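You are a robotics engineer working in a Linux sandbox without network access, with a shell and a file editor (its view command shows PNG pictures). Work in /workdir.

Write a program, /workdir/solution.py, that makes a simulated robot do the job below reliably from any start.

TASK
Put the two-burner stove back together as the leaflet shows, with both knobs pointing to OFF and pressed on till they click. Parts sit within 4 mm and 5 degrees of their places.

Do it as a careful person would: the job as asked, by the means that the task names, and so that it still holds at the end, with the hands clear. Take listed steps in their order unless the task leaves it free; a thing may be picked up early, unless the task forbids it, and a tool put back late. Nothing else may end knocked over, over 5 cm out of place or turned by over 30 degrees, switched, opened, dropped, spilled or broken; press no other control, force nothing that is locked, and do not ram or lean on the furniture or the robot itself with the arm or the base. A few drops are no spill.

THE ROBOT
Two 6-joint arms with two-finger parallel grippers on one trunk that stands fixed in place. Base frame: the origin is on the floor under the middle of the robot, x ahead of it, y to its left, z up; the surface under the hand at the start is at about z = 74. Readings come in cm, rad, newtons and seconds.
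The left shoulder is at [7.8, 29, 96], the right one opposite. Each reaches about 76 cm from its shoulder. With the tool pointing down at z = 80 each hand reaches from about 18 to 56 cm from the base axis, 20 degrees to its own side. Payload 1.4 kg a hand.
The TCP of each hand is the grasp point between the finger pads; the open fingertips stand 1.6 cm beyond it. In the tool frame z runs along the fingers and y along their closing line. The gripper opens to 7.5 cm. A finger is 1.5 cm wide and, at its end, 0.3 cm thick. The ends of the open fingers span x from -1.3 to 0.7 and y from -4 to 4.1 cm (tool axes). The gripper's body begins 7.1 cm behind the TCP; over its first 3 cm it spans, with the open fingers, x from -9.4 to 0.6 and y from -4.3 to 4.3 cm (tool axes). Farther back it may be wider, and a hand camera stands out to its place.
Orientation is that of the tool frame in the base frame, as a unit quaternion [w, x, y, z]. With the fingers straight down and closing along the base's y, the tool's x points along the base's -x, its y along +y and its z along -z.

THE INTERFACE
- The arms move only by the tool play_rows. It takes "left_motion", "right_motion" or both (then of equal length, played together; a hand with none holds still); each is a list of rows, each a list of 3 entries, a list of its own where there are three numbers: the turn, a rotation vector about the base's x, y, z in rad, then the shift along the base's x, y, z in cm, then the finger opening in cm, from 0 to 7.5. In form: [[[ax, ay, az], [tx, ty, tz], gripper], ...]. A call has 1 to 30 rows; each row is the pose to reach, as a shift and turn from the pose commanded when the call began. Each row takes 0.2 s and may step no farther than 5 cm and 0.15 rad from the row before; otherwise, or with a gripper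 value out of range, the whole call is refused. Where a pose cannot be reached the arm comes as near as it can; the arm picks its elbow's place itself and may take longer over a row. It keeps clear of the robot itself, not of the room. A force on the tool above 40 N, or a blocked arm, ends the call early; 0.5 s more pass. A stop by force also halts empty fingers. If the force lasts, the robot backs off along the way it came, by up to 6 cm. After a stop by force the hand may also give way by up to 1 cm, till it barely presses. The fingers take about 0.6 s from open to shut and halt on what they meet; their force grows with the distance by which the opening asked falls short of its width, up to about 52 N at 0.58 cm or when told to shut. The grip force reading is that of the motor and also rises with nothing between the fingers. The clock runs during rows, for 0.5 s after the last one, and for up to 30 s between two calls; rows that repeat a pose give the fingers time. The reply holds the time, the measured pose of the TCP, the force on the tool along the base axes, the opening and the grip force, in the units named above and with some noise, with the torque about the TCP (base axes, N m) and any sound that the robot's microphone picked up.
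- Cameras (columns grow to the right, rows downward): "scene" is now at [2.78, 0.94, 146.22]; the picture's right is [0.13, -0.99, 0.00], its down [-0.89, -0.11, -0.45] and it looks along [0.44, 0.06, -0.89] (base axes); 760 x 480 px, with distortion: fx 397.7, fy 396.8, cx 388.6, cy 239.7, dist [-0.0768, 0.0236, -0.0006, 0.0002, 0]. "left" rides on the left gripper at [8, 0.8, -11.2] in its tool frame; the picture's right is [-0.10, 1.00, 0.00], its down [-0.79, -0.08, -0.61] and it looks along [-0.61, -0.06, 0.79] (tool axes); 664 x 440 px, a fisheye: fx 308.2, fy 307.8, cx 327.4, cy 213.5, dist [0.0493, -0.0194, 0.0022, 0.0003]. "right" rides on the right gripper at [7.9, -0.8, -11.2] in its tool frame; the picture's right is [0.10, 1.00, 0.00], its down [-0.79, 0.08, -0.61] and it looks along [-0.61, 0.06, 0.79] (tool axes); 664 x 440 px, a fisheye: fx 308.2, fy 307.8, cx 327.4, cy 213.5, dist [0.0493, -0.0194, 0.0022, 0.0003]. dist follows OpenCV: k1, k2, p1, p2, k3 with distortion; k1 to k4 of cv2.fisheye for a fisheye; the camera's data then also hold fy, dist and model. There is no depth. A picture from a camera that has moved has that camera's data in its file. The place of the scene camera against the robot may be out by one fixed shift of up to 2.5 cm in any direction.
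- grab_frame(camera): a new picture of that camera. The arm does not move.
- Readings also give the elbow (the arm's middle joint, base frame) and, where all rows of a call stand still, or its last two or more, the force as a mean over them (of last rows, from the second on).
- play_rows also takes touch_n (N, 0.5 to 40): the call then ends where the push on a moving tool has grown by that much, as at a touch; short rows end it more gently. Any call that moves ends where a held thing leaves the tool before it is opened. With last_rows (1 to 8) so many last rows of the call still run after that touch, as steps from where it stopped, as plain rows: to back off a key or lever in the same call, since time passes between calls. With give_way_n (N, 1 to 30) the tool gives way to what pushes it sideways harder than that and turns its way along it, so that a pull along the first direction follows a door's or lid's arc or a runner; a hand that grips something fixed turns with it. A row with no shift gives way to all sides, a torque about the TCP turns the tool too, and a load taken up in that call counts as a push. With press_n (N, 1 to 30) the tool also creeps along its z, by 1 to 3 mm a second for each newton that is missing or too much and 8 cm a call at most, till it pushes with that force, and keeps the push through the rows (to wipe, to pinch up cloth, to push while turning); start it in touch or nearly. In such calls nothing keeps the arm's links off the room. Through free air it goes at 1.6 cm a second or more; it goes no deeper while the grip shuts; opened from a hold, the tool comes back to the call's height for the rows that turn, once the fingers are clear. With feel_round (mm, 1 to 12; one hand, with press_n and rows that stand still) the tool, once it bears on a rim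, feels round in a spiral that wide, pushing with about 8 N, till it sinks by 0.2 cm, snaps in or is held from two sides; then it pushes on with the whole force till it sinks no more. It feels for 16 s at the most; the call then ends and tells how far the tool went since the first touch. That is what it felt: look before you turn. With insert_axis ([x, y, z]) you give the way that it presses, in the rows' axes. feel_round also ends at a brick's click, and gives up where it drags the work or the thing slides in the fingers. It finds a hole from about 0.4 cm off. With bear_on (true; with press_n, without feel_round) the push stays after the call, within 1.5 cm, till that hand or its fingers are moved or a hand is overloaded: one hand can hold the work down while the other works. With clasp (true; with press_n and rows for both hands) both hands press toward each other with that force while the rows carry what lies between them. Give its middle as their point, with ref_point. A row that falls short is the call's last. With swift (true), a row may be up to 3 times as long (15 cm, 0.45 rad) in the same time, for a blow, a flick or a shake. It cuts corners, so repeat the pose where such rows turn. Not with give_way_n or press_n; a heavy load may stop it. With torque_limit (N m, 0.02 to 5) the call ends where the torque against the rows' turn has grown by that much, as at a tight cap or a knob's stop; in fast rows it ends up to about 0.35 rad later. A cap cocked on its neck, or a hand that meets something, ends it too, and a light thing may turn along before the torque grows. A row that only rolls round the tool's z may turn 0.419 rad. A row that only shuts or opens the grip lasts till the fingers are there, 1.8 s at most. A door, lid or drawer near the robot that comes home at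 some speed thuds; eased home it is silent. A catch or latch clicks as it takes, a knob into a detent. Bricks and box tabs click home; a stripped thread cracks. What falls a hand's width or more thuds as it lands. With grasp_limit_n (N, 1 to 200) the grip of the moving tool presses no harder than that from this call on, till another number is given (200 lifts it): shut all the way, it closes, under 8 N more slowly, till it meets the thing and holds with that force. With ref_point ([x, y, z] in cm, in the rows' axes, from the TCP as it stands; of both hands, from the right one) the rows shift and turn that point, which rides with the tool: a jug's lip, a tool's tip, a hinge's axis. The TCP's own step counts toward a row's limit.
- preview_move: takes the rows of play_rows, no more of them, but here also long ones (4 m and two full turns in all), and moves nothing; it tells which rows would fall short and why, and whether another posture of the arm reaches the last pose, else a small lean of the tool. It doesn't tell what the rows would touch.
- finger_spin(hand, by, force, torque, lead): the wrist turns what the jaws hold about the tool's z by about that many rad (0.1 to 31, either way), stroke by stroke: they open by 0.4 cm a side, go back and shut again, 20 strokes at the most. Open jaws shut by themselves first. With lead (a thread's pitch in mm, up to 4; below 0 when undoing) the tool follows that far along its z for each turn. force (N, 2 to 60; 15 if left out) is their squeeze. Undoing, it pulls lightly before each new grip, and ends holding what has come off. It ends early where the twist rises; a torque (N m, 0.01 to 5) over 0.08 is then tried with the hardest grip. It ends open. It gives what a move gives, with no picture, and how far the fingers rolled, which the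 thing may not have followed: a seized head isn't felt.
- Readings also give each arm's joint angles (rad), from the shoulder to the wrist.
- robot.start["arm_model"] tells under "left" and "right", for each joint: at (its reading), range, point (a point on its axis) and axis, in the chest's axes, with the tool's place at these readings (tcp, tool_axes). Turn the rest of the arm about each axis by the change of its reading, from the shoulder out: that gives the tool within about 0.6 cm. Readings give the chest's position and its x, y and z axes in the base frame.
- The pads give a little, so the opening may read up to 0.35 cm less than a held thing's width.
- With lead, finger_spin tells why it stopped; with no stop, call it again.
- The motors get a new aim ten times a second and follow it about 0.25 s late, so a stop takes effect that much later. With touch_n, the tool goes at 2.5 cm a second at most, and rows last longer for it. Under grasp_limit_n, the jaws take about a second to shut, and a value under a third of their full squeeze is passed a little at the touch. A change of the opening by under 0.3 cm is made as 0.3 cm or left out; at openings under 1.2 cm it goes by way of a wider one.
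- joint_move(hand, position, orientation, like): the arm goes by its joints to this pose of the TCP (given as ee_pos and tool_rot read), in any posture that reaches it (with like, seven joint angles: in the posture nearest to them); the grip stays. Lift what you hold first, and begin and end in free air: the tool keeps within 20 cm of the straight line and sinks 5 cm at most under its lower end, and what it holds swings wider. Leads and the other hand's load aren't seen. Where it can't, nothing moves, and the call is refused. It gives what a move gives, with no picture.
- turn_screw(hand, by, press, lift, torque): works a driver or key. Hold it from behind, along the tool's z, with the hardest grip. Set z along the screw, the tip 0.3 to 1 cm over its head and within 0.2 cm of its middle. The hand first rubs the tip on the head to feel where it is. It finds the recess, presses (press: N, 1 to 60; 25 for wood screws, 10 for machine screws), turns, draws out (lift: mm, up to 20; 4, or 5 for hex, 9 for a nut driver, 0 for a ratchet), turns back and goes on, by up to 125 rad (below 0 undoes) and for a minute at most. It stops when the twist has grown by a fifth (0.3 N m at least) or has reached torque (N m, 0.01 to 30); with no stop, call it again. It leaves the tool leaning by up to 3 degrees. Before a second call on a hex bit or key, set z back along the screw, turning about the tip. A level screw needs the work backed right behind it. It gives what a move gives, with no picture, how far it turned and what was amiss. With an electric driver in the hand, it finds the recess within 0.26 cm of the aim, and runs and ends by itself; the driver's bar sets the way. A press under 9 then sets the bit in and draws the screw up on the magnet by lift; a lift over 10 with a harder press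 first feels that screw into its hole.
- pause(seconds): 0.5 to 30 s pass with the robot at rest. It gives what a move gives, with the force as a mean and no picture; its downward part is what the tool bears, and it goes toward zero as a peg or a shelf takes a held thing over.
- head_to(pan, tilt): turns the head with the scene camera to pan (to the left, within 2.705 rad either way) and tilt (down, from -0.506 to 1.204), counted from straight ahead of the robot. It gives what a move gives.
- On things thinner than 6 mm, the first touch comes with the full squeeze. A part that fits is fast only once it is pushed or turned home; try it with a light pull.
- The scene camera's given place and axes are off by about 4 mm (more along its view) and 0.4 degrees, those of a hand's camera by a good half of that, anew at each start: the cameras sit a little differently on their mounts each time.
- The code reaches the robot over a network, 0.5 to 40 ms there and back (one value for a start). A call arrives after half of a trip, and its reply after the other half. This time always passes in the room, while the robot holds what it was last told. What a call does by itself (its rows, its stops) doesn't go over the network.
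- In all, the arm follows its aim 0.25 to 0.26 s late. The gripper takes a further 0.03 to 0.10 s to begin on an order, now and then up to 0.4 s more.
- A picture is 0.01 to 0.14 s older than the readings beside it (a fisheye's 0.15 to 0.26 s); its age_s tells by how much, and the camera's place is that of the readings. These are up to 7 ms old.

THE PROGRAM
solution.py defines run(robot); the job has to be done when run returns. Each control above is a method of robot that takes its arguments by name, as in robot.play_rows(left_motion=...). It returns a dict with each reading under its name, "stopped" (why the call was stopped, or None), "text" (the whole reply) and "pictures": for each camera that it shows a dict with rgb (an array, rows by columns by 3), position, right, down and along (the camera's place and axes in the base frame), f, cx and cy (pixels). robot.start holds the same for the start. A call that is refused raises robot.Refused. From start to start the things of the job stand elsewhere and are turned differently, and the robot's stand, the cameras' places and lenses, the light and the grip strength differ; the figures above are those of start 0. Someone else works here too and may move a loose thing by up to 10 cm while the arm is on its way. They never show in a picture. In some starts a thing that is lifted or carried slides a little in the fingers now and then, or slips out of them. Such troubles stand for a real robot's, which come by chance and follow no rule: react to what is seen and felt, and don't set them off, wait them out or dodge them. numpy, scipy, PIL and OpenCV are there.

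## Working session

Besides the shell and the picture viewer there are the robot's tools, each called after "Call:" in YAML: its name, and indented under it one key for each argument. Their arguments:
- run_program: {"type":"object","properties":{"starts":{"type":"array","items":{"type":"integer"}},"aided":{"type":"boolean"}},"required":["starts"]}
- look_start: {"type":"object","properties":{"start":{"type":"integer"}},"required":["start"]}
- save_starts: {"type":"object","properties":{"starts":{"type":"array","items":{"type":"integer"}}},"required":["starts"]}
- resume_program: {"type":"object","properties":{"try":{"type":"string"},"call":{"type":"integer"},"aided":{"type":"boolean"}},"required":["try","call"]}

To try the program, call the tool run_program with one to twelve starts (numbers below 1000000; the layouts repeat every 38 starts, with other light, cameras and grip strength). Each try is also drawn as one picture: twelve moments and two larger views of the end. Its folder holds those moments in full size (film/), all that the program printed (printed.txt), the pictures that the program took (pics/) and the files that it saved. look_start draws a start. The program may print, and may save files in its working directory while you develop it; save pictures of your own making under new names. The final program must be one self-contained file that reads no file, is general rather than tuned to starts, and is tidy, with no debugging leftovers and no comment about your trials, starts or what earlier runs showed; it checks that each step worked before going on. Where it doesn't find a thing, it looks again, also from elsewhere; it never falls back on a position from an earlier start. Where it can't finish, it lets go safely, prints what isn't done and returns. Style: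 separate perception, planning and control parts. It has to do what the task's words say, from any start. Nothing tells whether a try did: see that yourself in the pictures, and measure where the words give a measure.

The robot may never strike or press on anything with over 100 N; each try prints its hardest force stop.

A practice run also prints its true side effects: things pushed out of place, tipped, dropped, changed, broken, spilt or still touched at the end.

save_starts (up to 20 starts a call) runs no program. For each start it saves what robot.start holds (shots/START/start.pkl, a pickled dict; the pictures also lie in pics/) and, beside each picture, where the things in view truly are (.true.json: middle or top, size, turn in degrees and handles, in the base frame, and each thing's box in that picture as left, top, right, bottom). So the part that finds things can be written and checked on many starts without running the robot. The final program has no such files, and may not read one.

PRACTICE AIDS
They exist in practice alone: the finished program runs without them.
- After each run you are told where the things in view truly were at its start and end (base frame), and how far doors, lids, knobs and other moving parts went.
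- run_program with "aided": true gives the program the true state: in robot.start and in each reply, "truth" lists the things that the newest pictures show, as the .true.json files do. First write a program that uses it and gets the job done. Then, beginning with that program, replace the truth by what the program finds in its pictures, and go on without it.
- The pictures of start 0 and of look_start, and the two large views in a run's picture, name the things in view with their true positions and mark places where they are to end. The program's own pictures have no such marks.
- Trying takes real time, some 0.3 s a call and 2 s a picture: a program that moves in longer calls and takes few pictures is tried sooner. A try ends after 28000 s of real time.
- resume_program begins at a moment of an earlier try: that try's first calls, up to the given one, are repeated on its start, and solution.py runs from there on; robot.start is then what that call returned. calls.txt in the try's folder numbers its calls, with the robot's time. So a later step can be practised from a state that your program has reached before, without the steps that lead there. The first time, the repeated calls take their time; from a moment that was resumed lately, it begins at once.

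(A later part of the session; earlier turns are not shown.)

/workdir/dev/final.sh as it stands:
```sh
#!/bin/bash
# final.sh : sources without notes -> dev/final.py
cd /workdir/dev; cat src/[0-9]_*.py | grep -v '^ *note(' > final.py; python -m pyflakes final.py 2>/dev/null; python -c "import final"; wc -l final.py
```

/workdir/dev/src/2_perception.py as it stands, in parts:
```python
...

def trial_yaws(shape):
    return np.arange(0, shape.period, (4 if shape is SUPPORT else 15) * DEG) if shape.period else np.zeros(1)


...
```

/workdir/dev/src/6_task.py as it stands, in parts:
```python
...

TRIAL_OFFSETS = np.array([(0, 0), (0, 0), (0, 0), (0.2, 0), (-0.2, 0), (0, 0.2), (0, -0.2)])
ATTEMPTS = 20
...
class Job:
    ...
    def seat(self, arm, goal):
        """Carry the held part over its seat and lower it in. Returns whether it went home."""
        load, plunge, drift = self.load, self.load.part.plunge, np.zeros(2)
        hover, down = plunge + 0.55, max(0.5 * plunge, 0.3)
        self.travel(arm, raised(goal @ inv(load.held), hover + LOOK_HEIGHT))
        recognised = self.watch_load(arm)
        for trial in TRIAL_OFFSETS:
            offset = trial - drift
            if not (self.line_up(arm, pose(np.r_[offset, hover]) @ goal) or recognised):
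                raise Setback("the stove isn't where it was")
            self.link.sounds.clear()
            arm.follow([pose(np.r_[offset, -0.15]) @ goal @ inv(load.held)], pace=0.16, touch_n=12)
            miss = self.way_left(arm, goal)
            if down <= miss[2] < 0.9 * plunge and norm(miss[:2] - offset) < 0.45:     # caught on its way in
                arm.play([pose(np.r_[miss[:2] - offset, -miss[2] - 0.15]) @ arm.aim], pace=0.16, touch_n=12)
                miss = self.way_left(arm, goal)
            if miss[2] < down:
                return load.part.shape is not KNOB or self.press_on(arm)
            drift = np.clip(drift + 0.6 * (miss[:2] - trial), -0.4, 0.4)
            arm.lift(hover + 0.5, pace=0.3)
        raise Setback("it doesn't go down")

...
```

```bash
cd /workdir/dev; grep -a "== \|SETBACK\|grip \|shoved\|no route" /workdir/runs/039_start358/notes.txt | cut -c1-110 | head -36; grep -a cpu /workdir/runs/039_*/notes.txt; ./final.sh; grep -n "note(\|KK\|truth\|open(\|import" final.py; python - <<'EOF'
import ast,re
s=open('final.py').read(); t=ast.parse(s)
names=set()
for n in ast.walk(t):
    if isinstance(n,(ast.FunctionDef,ast.ClassDef)): names.add(n.name)
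    elif isinstance(n,ast.Name) and isinstance(n.ctx,ast.Store): names.add(n.id)
    elif isinstance(n,ast.Attribute) and isinstance(n.ctx,ast.Store): names.add(n.attr)
    elif isinstance(n,ast.arg): names.add(n.arg)
    elif isinstance(n,ast.alias): names.add(n.asname or n.name)
print([n for n in names if len(re.findall(r'\b'+re.escape(n)+r'\b',s))<2])
EOF
grep -n "#" final.py | grep -v "=====" | cut -c1-150
```

```text
[29,8] == left drip pan left final cost 1.72 tilt 56.00 w 0.40 0.00 yaws 89.99 30.26
[40,10]   grip width 0.48 0.40
[61,15] == right drip pan right final cost 1.68 tilt 56.00 w 0.40 0.00 yaws -90.11 -44.74
[69,17] == right drip pan right final cost 1.69 tilt 56.00 w 0.40 0.00 yaws -90.11 -44.74
[78,19]   grip width 0.44 0.40
[81,20] SETBACK it has turned too far in the fingers 0.40
[93,21] == right drip pan right final cost 1.77 tilt 56.00 w 0.40 0.00 yaws -105.11 -29.74
[103,23]   grip width 0.44 0.40
[125,28] == large burner cup right rest cost 6.87 tilt 52.00 w 5.80 0.00 yaws -0.02 45.26
[128,29] == large burner cup right rest cost 11.56 tilt 45.00 w 1.18 1.00 yaws -0.02 105.26
[137,31]   shoved [-0.29 -0.23  0.39  0.05  0.11 -0.07]
[139,31] == large burner cup right rest cost 11.20 tilt 45.00 w 1.18 1.00 yaws -0.02 105.26
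[147,33]   shoved [-0.05 -0.28 -0.03  0.    0.09  0.05]
[149,33] == large burner cup right rest cost 9.96 tilt 45.00 w 1.18 0 yaws -0.02 105.26
[159,35]   grip width 1.10 1.18
[175,38] == large burner cup left final cost 1.11 tilt 15.00 w 5.80 0.00 yaws -29.99 -29.74
[187,40]   grip width 5.68 5.80
[210,47] == small burner cup left rest cost 2.22 tilt 36.00 w 4.60 0.00 yaws 0.01 -59.74
[219,49]   grip width 4.48 4.60
[233,52] == small burner cup right final cost 1.66 tilt 8.00 w 4.60 0.00 yaws 24.32 15.26
[244,54]   grip width 4.46 4.60
[266,60] == large flame ring left final cost 1.99 tilt 21.00 w 6.00 0.00 yaws 74.73 -29.74
[277,62]   grip width 5.88 6.00
[296,67] == small flame ring right rest cost 6.52 tilt 52.00 w 4.80 0.00 yaws 0.01 30.26
[305,69] == small flame ring right rest cost 8.09 tilt 52.00 w 4.80 0.00 yaws 0.01 30.26
[314,71]   grip width 4.62 4.80
[329,74] == small flame ring right final cost 1.28 tilt 15.00 w 4.80 0.00 yaws 30.00 15.26
[339,76]   grip width 4.64 4.80
[359,81] == large burner cap right final cost 2.69 tilt 36.00 w 6.20 0.00 yaws 60.01 45.26
[368,83]   grip width 6.04 6.20
[387,88] == small burner cap left rest cost 1.00 tilt 0.00 w 5.00 0.00 yaws 0.00 -29.74
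[398,90]   grip width 4.84 5.00
[411,93] == small burner cap right final cost 1.40 tilt 15.00 w 5.00 0.00 yaws 45.01 15.26
[423,95]   grip width 4.80 5.00
[442,100] == left pan support left final cost 1.28 tilt 27.00 w 0.45 0.00 yaws -4.23 0.26
[453,102]   grip width 0.48 0.45
/workdir/runs/039_start232/notes.txt:[453,107] cpu 115.02
/workdir/runs/039_start233/notes.txt:[460,110] cpu 146.61
/workdir/runs/039_start240/notes.txt:[447,104] cpu 127.67
/workdir/runs/039_start358/notes.txt:[583,132] cpu 212.49
2049 final.py
6:from contextlib import suppress
7:from dataclasses import dataclass, field, replace
8:from functools import cache, partial
9:from itertools import compress, product
11:import cv2
12:import numpy as np
13:from numpy.linalg import inv, norm
14:from scipy.optimize import linear_sum_assignment
15:from scipy.spatial.transform import Rotation
1001:def in_the_open(hand, tool):
1654:                arm.play([in_the_open(arm.hand, arm.reading)], pace=0.5)
[]
80:# The things: their edges as a camera sees them, and their bulk
82:# An outline has one row for each edge point: place, tangent, outward direction,
83:# polarity (1 if the outside is brighter, -1 if darker, 0 if either) and weight.
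84:# A colour is red, green and blue as multiples of a drip pan's.
153:    hollow: float = -np.inf     # radius of a round opening
279:        afar = int(eye[2] > 45)     # from afar, the shaded back of the recess is what tells the size
367:    FLARE = 0.72                                            # widening toward -x for each cm from the tip
368:    THICKNESS = ((TIP, 0.3), (-1.04, 0.77), (-3.8, 1.92))   # (z, thickness)
399:SPIGOTS = (CUP, (1.24, 0.95), 0.95), (RING, (2.15, 1.5), 0.6), (CAP, (1.8, 1.2), 0.56)     # kind, radii, length
406:# Perception
410:HELD_RIM_BIAS = 0.13        # seen from above between the fingers, a socket shows this much too far off
470:    score: float = 0.0          # share of the visible outline that lies on edges in the picture
471:    seen: float = 0.0           # share of the outline that is visible
473:    shading: float = 0.0        # the score of those edges alone whose darker side is known
579:        self.layer = 0.2 if view.fisheye else 0.7       # a low camera needs the planes closer together
700:    side: str                   # of the burner or stem that it belongs to
701:    seat: np.ndarray            # its place in the stove's frame
702:    plunge: float               # how far it sinks into or round what takes it
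703:    base: "Part" = None         # the part that it rests on
704:    pose: np.ndarray = None     # where it was last seen; None if unknown or in a hand
705:    home: bool = False          # it was felt or heard to go all the way down at its seat
706:    seated: bool = False        # and was seen to stay there
707:    upset: bool = False         # something went wrong with it, so it may lie either way up
729:    fixtures: dict = field(default_factory=dict)        # (shape, pose) of the leaflet and each side's tray
731:    misses: list = field(default_factory=list)          # (shape, pose) that a close look didn't bear out
732:    grey: np.ndarray = None                             # a drip pan's colour to the scene camera, off the stove
941:# Planning: the arm
945:LEAST_BEND = 0.32           # a straighter elbow adds hardly any reach and upsets the force reading
946:TRUNK_ZONE = 24.0           # nearer than this to the arm's base, the hand may meet the trunk
1075:# Planning: grasps, routes and paths
1082:DETOUR = 4.0                # the cost of one more leg in a route
1083:# In the order of trial: how much of the usual margins a plan gives up, and the shoves that a wall pinch may need.
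1085:# Poses in the air, on its edge, in which one hand offers an overturned part to the other.
1091:    tool: np.ndarray            # the tool's pose in the part's frame
1092:    width: float                # between the pads while they hold
1093:    opening: float              # on the way in and out
1094:    way_out: np.ndarray         # a shift, in the part's frame, that takes the open fingers clear
1096:    play: tuple                 # how far the part may turn (degrees) and shift in the fingers, in the tool's axes
1097:    exact: bool = True          # whether the part can be seated from this grasp
1098:    shove: float = 0.0          # how far the part must first be pushed ahead to make room for the fingers
1186:        slants = (45 * DEG,) if shape in RING.values() else (45 * DEG, 54 * DEG)    # a ring swings in a flatter pinch
1247:    final: bool = False         # whether target is the part's seat
1248:    sliding: bool = False       # whether the part is slid, not carried
1249:    handing_over: bool = False  # whether the other hand takes the part at target
1250:    tolerance: float = 1.0      # how far from source the part may turn out to lie
1260:        self.shunned = []       # (hand, tool pose) where something went wrong
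1261:        self.leeway = 0.0       # how much of the usual margins the newest plan gives up
1455:# Control
1497:        self.sag = np.zeros(6)      # how far from its aim the tool comes to rest
1574:        self.come_to_rest()                         # the picture is older than the readings
1594:# The task
1599:# For the left hand, over the stove: x, y, height, and yaw and tilt in degrees.
1611:    held: np.ndarray            # the part's pose in the tool's frame
1612:    origin: np.ndarray          # where it can be put back
1643:    # ---- getting about
1672:    # ---- looking from above
1716:    # ---- looking from a hand
1795:    # ---- one part
1811:                    self.look_over_table(known=part)        # its neighbours may have moved with it
1976:            if down <= miss[2] < 0.9 * plunge and norm(miss[:2] - offset) < 0.45:     # caught on its way in
```

```bash
cd /workdir/dev; sed -i 's/# In the order of trial: how much/# Tried in this order: how much/' src/4_plan.py; sed -i 's/TRIAL_OFFSETS/SEAT_OFFSETS/g; s/for trial in SEAT_OFFSETS/for probe in SEAT_OFFSETS/; s/offset = trial - drift/offset = probe - drift/; s/(miss\[:2\] - trial)/(miss[:2] - probe)/' src/6_task.py; sed -i 's/trial_yaws/search_yaws/g' src/2_perception.py; grep -n "trial\|probe" src/*.py | cut -c1-140; ./final.sh; awk 'length>120' final.py; rm -rf src_v12; cp -r src src_v12; cp final.py final_v12.py; cp final.py /workdir/solution.py; cd /workdir; python -c "import solution; print('ok')"; python - <<'EOF'
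import symtable,builtins
s=open('/workdir/solution.py').read(); top=symtable.symtable(s,'s','exec')
defined={x.get_name() for x in top.get_symbols() if x.is_assigned() or x.is_imported() or x.is_namespace()}|set(dir(builtins))
def walk(t):
    for x in t.get_symbols():
        if x.is_global() and x.is_referenced() and x.get_name() not in defined: print('undefined',t.get_name(),x.get_name())
    for c in t.get_children(): walk(c)
walk(top)
EOF
```

```text
src/6_task.py:391:        for probe in SEAT_OFFSETS:
src/6_task.py:392:            offset = probe - drift
src/6_task.py:403:            drift = np.clip(drift + 0.6 * (miss[:2] - probe), -0.4, 0.4)
2049 final.py
ok
```

Call:
run_program:
  starts: [26,27,28,29,30,31,32,33,34,35,36,37]

```text
start 26: the program ran to its end; ended at 699 s after 413 calls; force stops 0; side effects: none; picture: runs/040_start26/film.png
truly, at the start (base frame, cm): two-burner stove middle [38.5, 3.0, 77.7], turned -91.0 degrees; drip pan middle [32.1, 50.7, 75.0], turned -87.0 degrees; large burner cup middle [73.1, -25.3, 75.0], turned -107.0 degrees; large flame ring middle [47.0, 35.5, 75.2], turned -87.0 degrees; large burner cap middle [36.2, -28.9, 75.0], turned -91.0 degrees; pan support middle [50.9, 51.4, 77.0], turned -87.0 degrees; drip pan middle [31.1, -44.7, 75.0], turned -91.0 degrees; small burner cup middle [57.1, 38.2, 75.4], turned 172.0 degrees; small flame ring middle [48.9, -29.1, 75.2], turned 154.0 degrees; small burner cap middle [36.8, 36.6, 75.0], turned 142.0 degrees; pan support middle [49.9, -44.7, 77.0], turned -91.0 degrees; stove knob middle [28.6, 34.6, 75.5], turned -52.0 degrees; stove knob middle [27.0, -28.8, 75.5], turned -161.0 degrees; blue stove tray middle [40.9, -39.3, 74.6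], turned -91.0 degrees; green stove tray middle [42.1, 45.6, 74.6], turned -87.0 degrees; stove leaflet middle [68.7, 2.4, 87.3], turned -84.0 degrees
truly, at the end (base frame, cm): two-burner stove middle [38.5, 3.0, 77.7], turned -91.0 degrees; drip pan middle [41.2, 14.9, 80.8], turned -178.0 degrees; large burner cup middle [41.1, 15.0, 81.5], turned -63.0 degrees; large flame ring middle [41.1, 14.9, 82.7], turned -150.0 degrees; large burner cap middle [41.1, 14.9, 83.6], turned -46.0 degrees; pan support middle [41.1, 14.9, 82.8], turned -92.0 degrees; drip pan middle [40.6, -9.1, 80.8], turned -47.0 degrees; small burner cup middle [40.4, -9.0, 81.5], turned 110.0 degrees; small flame ring middle [40.3, -9.0, 82.7], turned -178.0 degrees; small burner cap middle [40.3, -9.0, 83.6], turned 80.0 degrees; pan support middle [40.5, -9.1, 82.8], turned -92.0 degrees; stove knob middle [27.4, 8.3, 81.5], turned -91.0 degrees; stove knob middle [27.2, -1.7, 81.5], turned -91.0 degrees; blue stove tray middle [40.9, -39.3, 74.6], turned -91.0 degrees; green stove tray middle [42.1, 45.6, 74.6], turned -87.0 degrees

start 27: the program ran to its end; ended at 811 s after 458 calls; force stops 0; side effects: none; picture: runs/040_start27/film.png
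truly, at the start (base frame, cm): two-burner stove middle [51.8, 12.2, 77.7], turned -85.0 degrees; drip pan middle [43.2, 60.0, 75.0], turned -90.0 degrees; large burner cup middle [68.6, -22.7, 75.4], turned 160.0 degrees; large flame ring middle [58.4, 44.8, 75.2], turned 157.0 degrees; large burner cap middle [44.4, -22.0, 75.0], turned 18.0 degrees; pan support middle [62.0, 59.8, 77.0], turned -90.0 degrees; drip pan middle [42.7, -38.6, 75.0], turned -87.0 degrees; small burner cup middle [67.9, 43.8, 75.4], turned -96.0 degrees; small flame ring middle [56.7, -20.9, 75.2], turned 76.0 degrees; small burner cap middle [49.2, 42.7, 75.0], turned 44.0 degrees; pan support middle [61.5, -37.4, 77.0], turned -87.0 degrees; stove knob middle [39.0, 44.1, 75.5], turned -55.0 degrees; stove knob middle [35.3, -25.5, 75.5], turned -107.0 degrees; blue stove tray middle [52.2, -32.6, 74.6], turned -87.0 degrees; green stove tray middle [53.0, 54.5, 74.6], turned -90.0 degrees
truly, at the end (base frame, cm): two-burner stove middle [51.8, 12.2, 77.7], turned -85.0 degrees; drip pan middle [52.9, 24.4, 80.8], turned -128.0 degrees; large burner cup middle [53.0, 24.3, 81.5], turned -128.0 degrees; large flame ring middle [53.0, 24.3, 82.7], turned 132.0 degrees; large burner cap middle [52.9, 24.3, 83.6], turned 28.0 degrees; pan support middle [52.9, 24.3, 82.8], turned -85.0 degrees; drip pan middle [55.1, 0.2, 80.8], turned -22.0 degrees; small burner cup middle [55.2, 0.3, 81.5], turned -149.0 degrees; small flame ring middle [55.2, 0.2, 82.7], turned 67.0 degrees; small burner cap middle [55.2, 0.2, 83.6], turned 64.0 degrees; pan support middle [55.1, 0.4, 82.8], turned -85.0 degrees; stove knob middle [40.1, 16.1, 81.5], turned -85.0 degrees; stove knob middle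 [41.1, 6.1, 81.5], turned -85.0 degrees

start 28: the program ran to its end; ended at 919 s after 501 calls; force stops 0; side effects: none; picture: runs/040_start28/film.png
truly, at the start (base frame, cm): two-burner stove middle [48.9, 8.2, 77.7], turned -90.0 degrees; drip pan middle [42.3, 58.5, 75.0], turned 106.0 degrees; large burner cup middle [78.7, -23.0, 75.0], turned -16.0 degrees; large flame ring middle [58.8, 37.9, 75.2], turned 29.0 degrees; large burner cap middle [46.6, -24.6, 75.0], turned 173.0 degrees; pan support middle [61.8, 55.4, 77.0], turned -90.0 degrees; drip pan middle [42.4, -39.4, 75.0], turned -90.0 degrees; small burner cup middle [69.4, 35.8, 75.4], turned -122.0 degrees; small flame ring middle [62.3, -21.9, 75.2], turned 109.0 degrees; small burner cap middle [45.2, 39.9, 75.0], turned 4.0 degrees; pan support middle [61.2, -39.3, 77.0], turned -90.0 degrees; stove knob middle [36.7, 38.3, 75.5], turned -138.0 degrees; stove knob middle [38.3, -23.4, 75.5], turned -160.0 degrees; blue stove tray middle [52.3, -33.9, 74.6], turned -90.0 degrees; green stove tray middle [52.8, 50.1, 74.6], turned -90.0 degrees
truly, at the end (base frame, cm): two-burner stove middle [48.9, 8.2, 77.7], turned -90.0 degrees; drip pan middle [51.1, 20.3, 80.8], turned 46.0 degrees; large burner cup middle [51.2, 20.1, 81.5], turned 118.0 degrees; large flame ring middle [51.1, 20.2, 82.7], turned -47.0 degrees; large burner cap middle [51.1, 20.2, 83.6], turned -128.0 degrees; pan support middle [51.1, 20.2, 82.8], turned -90.0 degrees; drip pan middle [51.1, -3.7, 80.8], turned -47.0 degrees; small burner cup middle [51.1, -3.9, 81.5], turned -166.0 degrees; small flame ring middle [51.1, -3.9, 82.7], turned 79.0 degrees; small burner cap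 middle [51.1, -3.9, 83.6], turned -41.0 degrees; pan support middle [51.2, -3.8, 82.8], turned -90.0 degrees; stove knob middle [37.7, 13.2, 81.5], turned -90.0 degrees; stove knob middle [37.7, 3.2, 81.5], turned -90.0 degrees

start 29: the program ran to its end; ended at 922 s after 513 calls; force stops 0; side effects: none; picture: runs/040_start29/film.png
truly, at the start (base frame, cm): two-burner stove middle [41.2, -2.6, 77.7], turned -89.0 degrees; drip pan middle [32.3, 46.1, 75.0], turned -87.0 degrees; large burner cup middle [46.8, -35.9, 75.4], turned 0.0 degrees; large flame ring middle [43.0, 30.6, 75.2], turned 41.0 degrees; large burner cap middle [38.1, -35.1, 75.0], turned -88.0 degrees; pan support middle [51.1, 46.8, 77.0], turned -87.0 degrees; drip pan middle [33.7, -51.2, 75.0], turned -88.0 degrees; small burner cup middle [54.3, 32.5, 75.4], turned -167.0 degrees; small burner cap middle [35.0, 33.3, 75.0], turned -87.0 degrees; pan support middle [52.4, -50.3, 77.0], turned -88.0 degrees; stove knob middle [28.8, 30.0, 75.5], turned -52.0 degrees; stove knob middle [27.9, -37.7, 75.5], turned -43.0 degrees; blue stove tray middle [43.3, -45.3, 74.6], turned -88.0 degrees; stove leaflet middle [68.6, -1.7, 87.3], turned -92.0 degrees
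truly, at the end (base frame, cm): two-burner stove middle [41.2, -2.6, 77.7], turned -89.0 degrees; drip pan middle [43.2, 9.4, 80.8], turned -146.0 degrees; large burner cup middle [43.1, 9.4, 81.5], turned 46.0 degrees; large flame ring middle [43.0, 9.5, 82.7], turned -17.0 degrees; large burner cap middle [43.0, 9.5, 83.6], turned -56.0 degrees; pan support middle [43.3, 9.5, 82.8], turned -89.0 degrees; drip pan middle [43.7, -14.4, 80.8], turned -45.0 degrees; small burner cup middle [43.8, -14.6, 81.5], turned 119.0 degrees; small flame ring middle [43.8, -14.7, 82.7], turned -155.0 degrees; small burner cap middle [43.8, -14.8, 83.6], turned -176.0 degrees; pan support middle [43.7, -14.5, 82.8], turned -89.0 degrees; stove knob middle [29.9, 2.2, 81.5], turned -88.0 degrees; stove knob middle [30.1, -7.8, 81.5], turned -89.0 degrees; green stove tray middle [42.4, 41.0, 74.6], turned -87.0 degrees; blue stove tray middle [43.2, -45.3, 74.6], turned -88.0 degrees

start 30: the program ran to its end; ended at 1003 s after 538 calls; force stops 0; side effects: none; picture: runs/040_start30/film.png
truly, at the start (base frame, cm): two-burner stove middle [52.2, 2.8, 77.7], turned -91.0 degrees; drip pan middle [43.2, 50.0, 75.0], turned -90.0 degrees; large burner cup middle [68.1, -28.0, 75.4], turned -47.0 degrees; large flame ring middle [57.4, 34.1, 75.2], turned -90.0 degrees; large burner cap middle [45.9, -29.8, 75.0], turned -3.0 degrees; pan support middle [62.0, 49.8, 77.0], turned -90.0 degrees; drip pan middle [41.9, -44.6, 75.0], turned -93.0 degrees; small burner cup middle [68.1, 32.9, 75.4], turned -42.0 degrees; small burner cap middle [48.9, 37.3, 75.0], turned 90.0 degrees; pan support middle [60.7, -45.4, 77.0], turned -93.0 degrees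; stove knob middle [39.0, 34.1, 75.5], turned -55.0 degrees; stove knob middle [36.1, -28.4, 75.5], turned -35.0 degrees; green stove tray middle [53.0, 44.5, 74.6], turned -90.0 degrees; blue stove tray middle [52.0, -39.6, 74.6], turned -93.0 degrees
truly, at the end (base frame, cm): two-burner stove middle [52.2, 2.8, 77.7], turned -91.0 degrees; drip pan middle [54.9, 14.8, 80.8], turned -85.0 degrees; large burner cup middle [54.7, 14.7, 81.5], turned -32.0 degrees; large flame ring middle [54.7, 14.7, 82.7], turned -30.0 degrees; large burner cap middle [54.7, 14.7, 83.6], turned 56.0 degrees; pan support middle [54.8, 14.8, 82.8], turned -91.0 degrees; drip pan middle [54.3, -9.4, 80.8], turned -49.0 degrees; small burner cup middle [54.4, -9.3, 81.5], turned -70.0 degrees; small flame ring middle [54.5, -9.4, 82.7], turned 25.0 degrees; small burner cap middle [54.6, -9.3, 83.6], turned -58.0 degrees; pan support middle [54.3, -9.4, 82.8], turned -91.0 degrees; stove knob middle [41.1, 8.0, 81.5], turned -91.0 degrees; stove knob middle [40.9, -2.0, 81.5], turned -91.0 degrees

start 31: the program ran to its end; ended at 828 s after 469 calls; force stops 0; side effects: none; picture: runs/040_start31/film.png
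truly, at the start (base frame, cm): two-burner stove middle [43.3, 12.3, 77.7], turned -89.0 degrees; drip pan middle [37.7, 63.4, 75.1], turned -91.0 degrees; large burner cup middle [69.5, -18.2, 75.1], turned 176.0 degrees; large flame ring middle [55.6, 44.9, 75.2], turned -86.0 degrees; large burner cap middle [43.3, -20.0, 75.0], turned -93.0 degrees; pan support middle [59.3, 60.9, 77.0], turned -86.0 degrees; drip pan middle [37.2, -36.8, 75.0], turned 170.0 degrees; small burner cup middle [62.2, 48.6, 75.4], turned 97.0 degrees; small flame ring middle [57.5, -17.0, 75.3], turned 69.0 degrees; small burner cap middle [48.9, 42.5, 75.0], turned -88.0 degrees; pan support middle [56.4, -36.3, 77.0], turned -93.0 degrees; stove knob middle [45.2, 52.8, 75.5], turned 95.0 degrees; stove knob middle [34.2, -19.5, 75.5], turned -163.0 degrees; blue stove tray middle [47.6, -30.6, 74.6], turned -93.0 degrees; green stove tray middle [50.6, 55.0, 74.6], turned -86.0 degrees
truly, at the end (base frame, cm): two-burner stove middle [43.3, 12.3, 77.7], turned -89.0 degrees; drip pan middle [45.3, 24.4, 80.8], turned -135.0 degrees; large burner cup middle [45.4, 24.3, 81.5], turned -121.0 degrees; large flame ring middle [45.3, 24.3, 82.7], turned -130.0 degrees; large burner cap middle [45.4, 24.3, 83.6], turned -46.0 degrees; pan support middle [45.4, 24.3, 82.8], turned -89.0 degrees; drip pan middle [45.9, 0.2, 80.8], turned -143.0 degrees; small burner cup middle [46.0, 0.3, 81.5], turned 39.0 degrees; small flame ring middle [45.9, 0.3, 82.7], turned 101.0 degrees; small burner cap middle [45.9, 0.3, 83.6], turned 168.0 degrees; pan support middle [46.0, 0.3, 82.8], turned -89.0 degrees; stove knob middle [32.0, 17.0, 81.5], turned -89.0 degrees; stove knob middle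 [32.2, 7.0, 81.5], turned -88.0 degrees

start 32: the program ran to its end; ended at 877 s after 496 calls; force stops 0; side effects: none; picture: runs/040_start32/film.png
truly, at the start (base frame, cm): two-burner stove middle [42.8, 10.9, 77.7], turned -91.0 degrees; drip pan middle [39.2, 61.7, 75.0], turned -97.0 degrees; large burner cup middle [70.5, -14.8, 75.0], turned -48.0 degrees; large flame ring middle [46.4, 43.3, 75.2], turned 164.0 degrees; large burner cap middle [43.2, -20.1, 75.0], turned -90.0 degrees; pan support middle [57.8, 59.2, 77.0], turned -97.0 degrees; drip pan middle [38.2, -36.0, 75.0], turned -90.0 degrees; small burner cup middle [59.6, 45.4, 75.4], turned -61.0 degrees; small flame ring middle [55.9, -17.6, 75.2], turned -92.0 degrees; small burner cap middle [39.4, 49.5, 75.0], turned 82.0 degrees; pan support middle [57.0, -35.8, 77.0], turned -90.0 degrees; stove knob middle [32.2, 47.7, 75.5], turned -107.0 degrees; stove knob middle [35.8, -18.0, 75.5], turned 124.0 degrees; blue stove tray middle [48.0, -30.5, 74.6], turned -90.0 degrees; green stove tray middle [48.2, 55.0, 74.6], turned -97.0 degrees
truly, at the end (base frame, cm): two-burner stove middle [42.8, 10.9, 77.7], turned -91.0 degrees; drip pan middle [45.4, 22.7, 80.8], turned -157.0 degrees; large burner cup middle [45.4, 23.0, 81.5], turned -6.0 degrees; large flame ring middle [45.3, 23.0, 82.7], turned 88.0 degrees; large burner cap middle [45.4, 23.0, 83.6], turned -63.0 degrees; pan support middle [45.4, 23.0, 82.8], turned -91.0 degrees; drip pan middle [44.8, -1.2, 80.8], turned -46.0 degrees; small burner cup middle [44.8, -1.2, 81.5], turned -122.0 degrees; small flame ring middle [44.7, -1.2, 82.7], turned -125.0 degrees; small burner cap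 middle [44.6, -1.1, 83.6], turned 5.0 degrees; pan support middle [44.8, -1.1, 82.8], turned -91.0 degrees; stove knob middle [31.7, 16.2, 81.5], turned -92.0 degrees; stove knob middle [31.5, 6.2, 81.5], turned -92.0 degrees; green stove tray middle [48.2, 55.0, 74.6], turned -97.0 degrees

start 33: the program ran to its end; ended at 823 s after 479 calls; force stops 0; side effects: none; picture: runs/040_start33/film.png
truly, at the start (base frame, cm): two-burner stove middle [36.0, 12.3, 77.7], turned -90.0 degrees; drip pan middle [36.7, 62.6, 75.0], turned -97.0 degrees; large burner cup middle [64.5, -12.2, 75.0], turned -3.0 degrees; large flame ring middle [48.9, 45.1, 75.2], turned -97.0 degrees; large burner cap middle [37.8, -19.6, 75.0], turned -89.0 degrees; pan support middle [55.3, 60.1, 77.0], turned -97.0 degrees; drip pan middle [33.9, -39.2, 75.0], turned 179.0 degrees; small burner cup middle [57.4, 40.5, 75.4], turned -110.0 degrees; small flame ring middle [48.0, -17.0, 75.2], turned -55.0 degrees; small burner cap middle [35.6, 44.0, 75.0], turned 122.0 degrees; pan support middle [51.8, -35.1, 77.0], turned -89.0 degrees; stove knob middle [29.2, 50.0, 75.5], turned -23.0 degrees; stove knob middle [28.1, -23.8, 75.5], turned 149.0 degrees; blue stove tray middle [42.7, -30.0, 74.6], turned -89.0 degrees; green stove tray middle [45.8, 56.0, 74.6], turned -97.0 degrees; stove leaflet middle [69.9, 13.7, 87.3], turned -88.0 degrees
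truly, at the end (base frame, cm): two-burner stove middle [36.0, 12.3, 77.7], turned -90.0 degrees; drip pan middle [38.3, 24.1, 80.8], turned -141.0 degrees; large burner cup middle [38.3, 24.3, 81.5], turned 30.0 degrees; large flame ring middle [38.3, 24.3, 82.7], turned -141.0 degrees; large burner cap middle [38.2, 24.3, 83.6], turned -59.0 degrees; pan support middle [38.2, 24.3, 82.8], turned -90.0 degrees; drip pan middle [38.5, 0.3, 80.8], turned 151.0 degrees; small burner cup middle [38.3, 0.4, 81.5], turned -154.0 degrees; small flame ring middle [38.4, 0.4, 82.7], turned -100.0 degrees; small burner cap middle [38.3, 0.4, 83.6], turned 2.0 degrees; pan support middle [38.3, 0.3, 82.8], turned -90.0 degrees; stove knob middle [24.8, 17.3, 81.5], turned -89.0 degrees; stove knob middle [24.8, 7.3, 81.5], turned -90.0 degrees; green stove tray middle [45.8, 56.0, 74.6], turned -97.0 degrees; blue stove tray middle [42.7, -30.0, 74.6], turned -89.0 degrees

start 34: the program ran to its end; ended at 747 s after 427 calls; force stops 0; side effects: none; picture: runs/040_start34/film.png
truly, at the start (base frame, cm): two-burner stove middle [43.8, 3.0, 77.7], turned -90.0 degrees; drip pan middle [39.0, 52.7, 75.0], turned -94.0 degrees; large burner cup middle [60.9, -25.7, 75.4], turned -174.0 degrees; large flame ring middle [51.2, 37.7, 75.2], turned -106.0 degrees; large burner cap middle [43.9, -29.1, 75.0], turned -90.0 degrees; pan support middle [57.8, 51.3, 77.0], turned -94.0 degrees; drip pan middle [37.0, -41.0, 75.0], turned 2.0 degrees; small flame ring middle [53.1, -29.2, 75.2], turned -90.0 degrees; small burner cap middle [43.0, 36.5, 75.0], turned -94.0 degrees; pan support middle [57.6, -44.9, 77.0], turned -90.0 degrees; stove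 knob middle [33.5, 35.3, 75.5], turned -152.0 degrees; stove knob middle [31.4, -29.0, 75.5], turned -96.0 degrees; green stove tray middle [48.5, 46.6, 74.6], turned -94.0 degrees
truly, at the end (base frame, cm): two-burner stove middle [43.8, 3.0, 77.7], turned -90.0 degrees; drip pan middle [46.3, 15.0, 80.8], turned -123.0 degrees; large burner cup middle [46.2, 15.1, 81.5], turned -129.0 degrees; large flame ring middle [46.2, 15.1, 82.7], turned -137.0 degrees; large burner cap middle [46.2, 15.1, 83.6], turned -58.0 degrees; pan support middle [46.3, 15.0, 82.8], turned -90.0 degrees; drip pan middle [46.2, -8.9, 80.8], turned 32.0 degrees; small burner cup middle [46.1, -8.9, 81.5], turned 2.0 degrees; small flame ring middle [46.1, -8.9, 82.7], turned -61.0 degrees; small burner cap middle [46.0, -8.8, 83.6], turned -154.0 degrees; pan support middle [46.2, -8.9, 82.8], turned -90.0 degrees; stove knob middle [32.6, 8.1, 81.5], turned -90.0 degrees; stove knob middle [32.6, -1.9, 81.5], turned -90.0 degrees; green stove tray middle [48.5, 46.6, 74.6], turned -94.0 degrees; blue stove tray middle [48.7, -39.5, 74.6], turned -90.0 degrees

start 35: the program ran to its end; ended at 899 s after 525 calls; force stops 0; side effects: none; picture: runs/040_start35/film.png
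truly, at the start (base frame, cm): two-burner stove middle [44.5, 2.0, 77.7], turned -90.0 degrees; drip pan middle [39.5, 53.7, 75.1], turned 88.0 degrees; large burner cup middle [73.9, -33.0, 75.0], turned -179.0 degrees; large flame ring middle [52.4, 34.1, 75.2], turned -90.0 degrees; large burner cap middle [45.5, -31.0, 75.0], turned -104.0 degrees; pan support middle [57.0, 49.8, 77.0], turned -90.0 degrees; drip pan middle [37.8, -47.5, 75.0], turned -93.0 degrees; small burner cup middle [60.2, 30.4, 75.4], turned -139.0 degrees; small flame ring middle [73.1, -23.4, 74.8], turned -77.0 degrees; small burner cap middle [44.1, 31.8, 75.0], turned -85.0 degrees; pan support middle [57.0, -45.8, 77.0], turned -90.0 degrees; stove knob middle [33.1, 38.5, 75.5], turned 79.0 degrees; stove knob middle [30.6, -28.3, 75.5], turned -49.0 degrees; blue stove tray middle [48.0, -40.5, 74.6], turned -90.0 degrees; green stove tray middle [48.0, 44.5, 74.6], turned -90.0 degrees
truly, at the end (base frame, cm): two-burner stove middle [44.5, 2.0, 77.7], turned -90.0 degrees; drip pan middle [46.9, 14.1, 80.8], turned 43.0 degrees; large burner cup middle [46.8, 14.1, 81.5], turned -102.0 degrees; large flame ring middle [46.8, 14.1, 82.7], turned -134.0 degrees; large burner cap middle [46.8, 14.1, 83.6], turned -58.0 degrees; pan support middle [46.9, 14.1, 82.8], turned -90.0 degrees; drip pan middle [46.8, -10.1, 80.8], turned -50.0 degrees; small burner cup middle [46.8, -10.0, 81.5], turned 161.0 degrees; small flame ring middle [46.8, -9.9, 82.7], turned -75.0 degrees; small burner cap middle [46.8, -9.9, 83.6], turned -54.0 degrees; pan support middle [46.9, -10.1, 82.8], turned -90.0 degrees; stove knob middle [33.3, 7.0, 81.5], turned -90.0 degrees; stove knob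 middle [33.3, -3.0, 81.5], turned -90.0 degrees; blue stove tray middle [48.0, -40.5, 74.6], turned -90.0 degrees; green stove tray middle [48.0, 44.5, 74.6], turned -90.0 degrees

start 36: the program ran to its end; ended at 868 s after 471 calls; force stops 0; side effects: none; picture: runs/040_start36/film.png
truly, at the start (base frame, cm): two-burner stove middle [50.0, -3.4, 77.7], turned -86.0 degrees; drip pan middle [43.2, 45.5, 75.0], turned -87.0 degrees; large burner cup middle [64.7, -34.8, 75.4], turned 112.0 degrees; large flame ring middle [55.2, 30.3, 75.2], turned -147.0 degrees; large burner cap middle [47.6, -35.6, 75.0], turned -93.0 degrees; pan support middle [62.0, 46.2, 77.0], turned -87.0 degrees; drip pan middle [39.0, -51.6, 75.1], turned 179.0 degrees; small burner cup middle [64.1, 31.1, 75.4], turned -127.0 degrees; small flame ring middle [56.8, -36.0, 75.2], turned -93.0 degrees; small burner cap middle [46.2, 30.5, 75.0], turned 90.0 degrees; pan support middle [60.7, -51.9, 77.0], turned -93.0 degrees; stove knob middle [37.5, 29.8, 75.5], turned -47.0 degrees; stove knob middle [38.4, -35.2, 75.5], turned -163.0 degrees; green stove tray middle [53.3, 40.4, 74.6], turned -87.0 degrees; blue stove tray middle [51.9, -46.2, 74.6], turned -93.0 degrees; roti cloth middle [55.6, 68.1, 75.3], its own corners [[48.0, 68.6, 74.1], [55.6, 72.8, 74.1], [68.2, 73.2, 74.1], [56.9, 63.1, 74.1]], 30% lying open
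truly, at the end (base frame, cm): two-burner stove middle [50.0, -3.4, 77.7], turned -86.0 degrees; drip pan middle [51.4, 8.9, 80.8], turned -129.0 degrees; large burner cup middle [51.5, 8.8, 81.5], turned 101.0 degrees; large flame ring middle [51.4, 8.9, 82.7], turned -171.0 degrees; large burner cap middle [51.5, 8.9, 83.6], turned -73.0 degrees; pan support middle [51.5, 8.7, 82.8], turned -86.0 degrees; drip pan middle [53.2, -15.2, 80.8], turned -116.0 degrees; small burner cup middle [53.1, -15.2, 81.5], turned -178.0 degrees; small flame ring middle [53.1, -15.3, 82.7], turned -73.0 degrees; small burner cap middle [53.2, -15.3, 83.6], turned -26.0 degrees; pan support middle [53.2, -15.2, 82.8], turned -86.0 degrees; stove knob middle [38.5, 0.8, 81.5], turned -87.0 degrees; stove knob middle [39.2, -9.1, 81.5], turned -86.0 degrees

start 37: the program ran to its end; ended at 800 s after 467 calls; force stops 0; side effects: none; picture: runs/040_start37/film.png
truly, at the start (base frame, cm): two-burner stove middle [39.5, -3.0, 77.7], turned -90.0 degrees; drip pan middle [32.5, 47.4, 75.0], turned -88.0 degrees; large burner cup middle [56.5, -32.9, 75.4], turned -4.0 degrees; large flame ring middle [48.5, 33.5, 75.2], turned 172.0 degrees; large burner cap middle [39.1, -35.8, 75.0], turned -93.0 degrees; pan support middle [51.3, 47.9, 77.0], turned -88.0 degrees; drip pan middle [30.8, -54.7, 75.0], turned 17.0 degrees; small burner cup middle [58.5, 28.1, 75.4], turned -108.0 degrees; small flame ring middle [47.6, -34.8, 75.2], turned -49.0 degrees; small burner cap middle [38.0, 31.7, 75.0], turned -88.0 degrees; pan support middle [52.1, -52.2, 77.0], turned -93.0 degrees; stove knob middle [27.1, 29.5, 75.5], turned 119.0 degrees;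 stove knob middle [31.6, -33.8, 75.5], turned 121.0 degrees; blue stove tray middle [43.4, -46.4, 74.6], turned -93.0 degrees; green stove tray middle [42.5, 42.3, 74.6], turned -88.0 degrees; stove leaflet middle [69.8, -5.4, 87.3], turned -92.0 degrees
truly, at the end (base frame, cm): two-burner stove middle [39.5, -3.0, 77.7], turned -90.0 degrees; drip pan middle [41.9, 9.1, 80.8], turned -145.0 degrees; large burner cup middle [41.8, 9.0, 81.5], turned 41.0 degrees; large flame ring middle [41.8, 9.0, 82.7], turned 157.0 degrees; large burner cap middle [41.8, 9.0, 83.6], turned -18.0 degrees; pan support middle [41.8, 9.1, 82.8], turned -90.0 degrees; drip pan middle [41.8, -15.2, 80.8], turned 62.0 degrees; small burner cup middle [41.8, -15.0, 81.5], turned -153.0 degrees; small flame ring middle [41.8, -15.0, 82.7], turned 41.0 degrees; small burner cap middle [41.7, -15.0, 83.6], turned -133.0 degrees; pan support middle [41.8, -15.1, 82.8], turned -90.0 degrees; stove knob middle [28.3, 2.0, 81.5], turned -90.0 degrees; stove knob middle [28.3, -8.0, 81.5], turned -90.0 degrees; green stove tray middle [42.5, 42.3, 74.6], turned -88.0 degrees; blue stove tray middle [43.4, -46.4, 74.6], turned -93.0 degrees; roti cloth middle [45.6, 68.1, 75.3], its own corners [[38.0, 68.6, 74.1], [45.6, 72.8, 74.1], [58.2, 73.2, 74.1], [46.9, 63.0, 74.1]], 30% lying open
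```

```bash
cd /workdir; for d in runs/040_*; do echo "$d: $(cat $d/printed.txt | head -c 300)"; done; head -c 1500 runs/040_start26/calls.txt; ls runs/040_start26
```

```text
runs/040_start26: 
runs/040_start27: 
runs/040_start28: 
runs/040_start29: 
runs/040_start30: 
runs/040_start31: 
runs/040_start32: 
runs/040_start33: 
runs/040_start34: 
runs/040_start35: 
runs/040_start36: 
runs/040_start37: 
1 5.0 s play_rows
2 8.4 s play_rows
3 9.5 s head_to
4 9.5 s grab_frame
5 28.6 s play_rows
6 29.6 s pause
7 29.6 s grab_frame
8 33.7 s play_rows
9 34.7 s pause
10 34.8 s grab_frame
11 40.1 s play_rows
12 41.2 s pause
13 41.2 s grab_frame
14 46.9 s play_rows
15 48.0 s pause
16 48.0 s grab_frame
17 55.5 s play_rows
18 61.3 s play_rows
19 62.3 s pause
20 62.4 s grab_frame
21 66.5 s play_rows
22 67.6 s pause
23 67.6 s grab_frame
24 74.2 s play_rows
25 75.3 s pause
26 75.3 s grab_frame
27 81.0 s play_rows
28 82.0 s pause
29 82.1 s grab_frame
30 91.0 s play_rows
31 91.8 s play_rows
32 95.4 s play_rows
33 96.4 s pause
34 96.4 s grab_frame
35 98.8 s play_rows
36 99.9 s pause
37 99.9 s grab_frame
38 102.6 s play_rows
39 104.4 s play_rows
40 106.2 s play_rows
41 107.1 s play_rows
42 108.2 s play_rows
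43 109.3 s pause
44 109.3 s grab_frame
45 116.0 s play_rows
46 116.8 s play_rows
47 117.8 s pause
48 117.9 s grab_frame
49 120.4 s play_rows
50 121.5 s pause
51 121.5 s grab_frame
52 123.5 s play_rows
53 124.5 s pause
54 124.6 s grab_frame
55 126.6 s play_rows
56 127.4 s play_rows
57 128.5 s play_rows
58 129.7 s play_rows
59 130.7 s pause
60 130.8 s grab_frame
61 138.8 s play_rows
62 141.3 s play_rows
63 144.1 s play_rows
64 145.1 s pause
65 145.2 s grab_frame
66 147.7 s play_rows
67 148.7 s pause
68 148.8 s grab_frame
69 151.6 s play_rows
70 153.3 s play_rows
71 155.1 s play_rows
72 156.0 s play_rows
73 157.2 s play_rows
74 158.2 s pause
75 158.2 s grab_frame
76 165.4 s play_rows
77 167.2 calls.txt
film
film.png
pics
printed.txt
solution.py
```

```bash
cd /workdir; cat > /tmp/m.py <<'EOF'
import numpy as np
# start: stove (x,y,yaw), left pan,cup,ring,cap,support, right ..., knobs (x,y); yaws of supports and knobs
D={26:((38.5,3.0,-91),[(41.2,14.9),(41.1,15.0),(41.1,14.9),(41.1,14.9),(41.1,14.9),(40.6,-9.1),(40.4,-9.0),(40.3,-9.0),(40.3,-9.0),(40.5,-9.1),(27.4,8.3),(27.2,-1.7)],[-92,-92,-91,-91]),
27:((51.8,12.2,-85),[(52.9,24.4),(53.0,24.3),(53.0,24.3),(52.9,24.3),(52.9,24.3),(55.1,.2),(55.2,.3),(55.2,.2),(55.2,.2),(55.1,.4),(40.1,16.1),(41.1,6.1)],[-85]*4),
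28:((48.9,8.2,-90),[(51.1,20.3),(51.2,20.1),(51.1,20.2),(51.1,20.2),(51.1,20.2),(51.1,-3.7),(51.1,-3.9),(51.1,-3.9),(51.1,-3.9),(51.2,-3.8),(37.7,13.2),(37.7,3.2)],[-90]*4),
29:((41.2,-2.6,-89),[(43.2,9.4),(43.1,9.4),(43.0,9.5),(43.0,9.5),(43.3,9.5),(43.7,-14.4),(43.8,-14.6),(43.8,-14.7),(43.8,-14.8),(43.7,-14.5),(29.9,2.2),(30.1,-7.8)],[-89,-89,-88,-89]),
30:((52.2,2.8,-91),[(54.9,14.8),(54.7,14.7),(54.7,14.7),(54.7,14.7),(54.8,14.8),(54.3,-9.4),(54.4,-9.3),(54.5,-9.4),(54.6,-9.3),(54.3,-9.4),(41.1,8.0),(40.9,-2.0)],[-91]*4),
31:((43.3,12.3,-89),[(45.3,24.4),(45.4,24.3),(45.3,24.3),(45.4,24.3),(45.4,24.3),(45.9,.2),(46.0,.3),(45.9,.3),(45.9,.3),(46.0,.3),(32.0,17.0),(32.2,7.0)],[-89,-89,-89,-88]),
32:((42.8,10.9,-91),[(45.4,22.7),(45.4,23.0),(45.3,23.0),(45.4,23.0),(45.4,23.0),(44.8,-1.2),(44.8,-1.2),(44.7,-1.2),(44.6,-1.1),(44.8,-1.1),(31.7,16.2),(31.5,6.2)],[-91,-91,-92,-92]),
33:((36.0,12.3,-90),[(38.3,24.1),(38.3,24.3),(38.3,24.3),(38.2,24.3),(38.2,24.3),(38.5,.3),(38.3,.4),(38.4,.4),(38.3,.4),(38.3,.3),(24.8,17.3),(24.8,7.3)],[-90,-90,-89,-90]),
34:((43.8,3.0,-90),[(46.3,15.0),(46.2,15.1),(46.2,15.1),(46.2,15.1),(46.3,15.0),(46.2,-8.9),(46.1,-8.9),(46.1,-8.9),(46.0,-8.8),(46.2,-8.9),(32.6,8.1),(32.6,-1.9)],[-90]*4),
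35:((44.5,2.0,-90),[(46.9,14.1),(46.8,14.1),(46.8,14.1),(46.8,14.1),(46.9,14.1),(46.8,-10.1),(46.8,-10.0),(46.8,-9.9),(46.8,-9.9),(46.9,-10.1),(33.3,7.0),(33.3,-3.0)],[-90]*4),
36:((50.0,-3.4,-86),[(51.4,8.9),(51.5,8.8),(51.4,8.9),(51.5,8.9),(51.5,8.7),(53.2,-15.2),(53.1,-15.2),(53.1,-15.3),(53.2,-15.3),(53.2,-15.2),(38.5,.8),(39.2,-9.1)],[-86,-86,-87,-86]),
37:((39.5,-3.0,-90),[(41.9,9.1),(41.8,9.0),(41.8,9.0),(41.8,9.0),(41.8,9.1),(41.8,-15.2),(41.8,-15.0),(41.8,-15.0),(41.7,-15.0),(41.8,-15.1),(28.3,2.0),(28.3,-8.0)],[-90]*4)}
P=np.array([(2.29,12)]*5+[(2.29,-12)]*5+[(-11.2,5),(-11.2,-5)])
for s,((x,y,a),q,yaws) in D.items():
    t=np.radians(a+90); R=np.array([[np.cos(t),-np.sin(t)],[np.sin(t),np.cos(t)]])
    e=np.linalg.norm(np.array(q)-(P@R.T+(x,y)),axis=1)*10
    print(s,'worst mm',e.max().round(1),'part',e.argmax(),'worst deg',max(abs(np.array(yaws)-a)))
EOF
python /tmp/m.py; for d in runs/040_*; do echo "$d: $(grep -v 'play_rows$\|pause$\|grab_frame$' $d/calls.txt | tr '\n' ';' | cut -c1-250)"; done; ls runs/040_start30/pics | head -8; ls runs/040_start30/film
```

```text
26 worst mm 2.8 part 7 worst deg 1
27 worst mm 2.6 part 7 worst deg 0
28 worst mm 1.3 part 0 worst deg 0
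29 worst mm 2.9 part 2 worst deg 1
30 worst mm 3.3 part 8 worst deg 0
31 worst mm 2.1 part 6 worst deg 1
32 worst mm 2.8 part 8 worst deg 1
33 worst mm 2.1 part 5 worst deg 1
34 worst mm 2.2 part 8 worst deg 0
35 worst mm 1.5 part 0 worst deg 0
36 worst mm 1.8 part 3 worst deg 1
37 worst mm 2.0 part 5 worst deg 0
runs/040_start26: 3 9.5 s head_to;412 698.7 s head_to;
runs/040_start27: 3 8.2 s head_to;457 810.6 s head_to;
runs/040_start28: 3 8.2 s head_to;466 858.9 s head_to;500 918.7 s head_to;
runs/040_start29: 3 11.8 s head_to;80 173.4 s head_to;411 740.0 s head_to;512 921.9 s head_to;
runs/040_start30: 3 9.6 s head_to;49 138.5 s head_to;349 672.8 s head_to;537 1003.5 s head_to;
runs/040_start31: 3 8.2 s head_to;468 828.0 s head_to;
runs/040_start32: 3 9.1 s head_to;400 723.3 s head_to;495 876.6 s head_to;
runs/040_start33: 3 10.5 s head_to;45 117.8 s head_to;61 151.2 s head_to;478 822.8 s head_to;
runs/040_start34: 3 11.1 s head_to;235 415.3 s head_to;426 747.4 s head_to;
runs/040_start35: 3 9.6 s head_to;81 169.9 s head_to;97 207.0 s head_to;524 899.3 s head_to;
runs/040_start36: 3 8.1 s head_to;285 541.7 s head_to;470 868.5 s head_to;
runs/040_start37: 3 9.8 s head_to;82 170.9 s head_to;466 799.5 s head_to;
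000_left.json
000_left.png
000_right.json
000_right.png
000_scene.json
000_scene.png
005_scene.json
005_scene.png
00_0s.png
01_48s.png
02_90s.png
03_138s.png
04_196s.png
05_272s.png
06_342s.png
07_475s.png
08_664s.png
09_834s.png
10_929s.png
11_1003s.png
```

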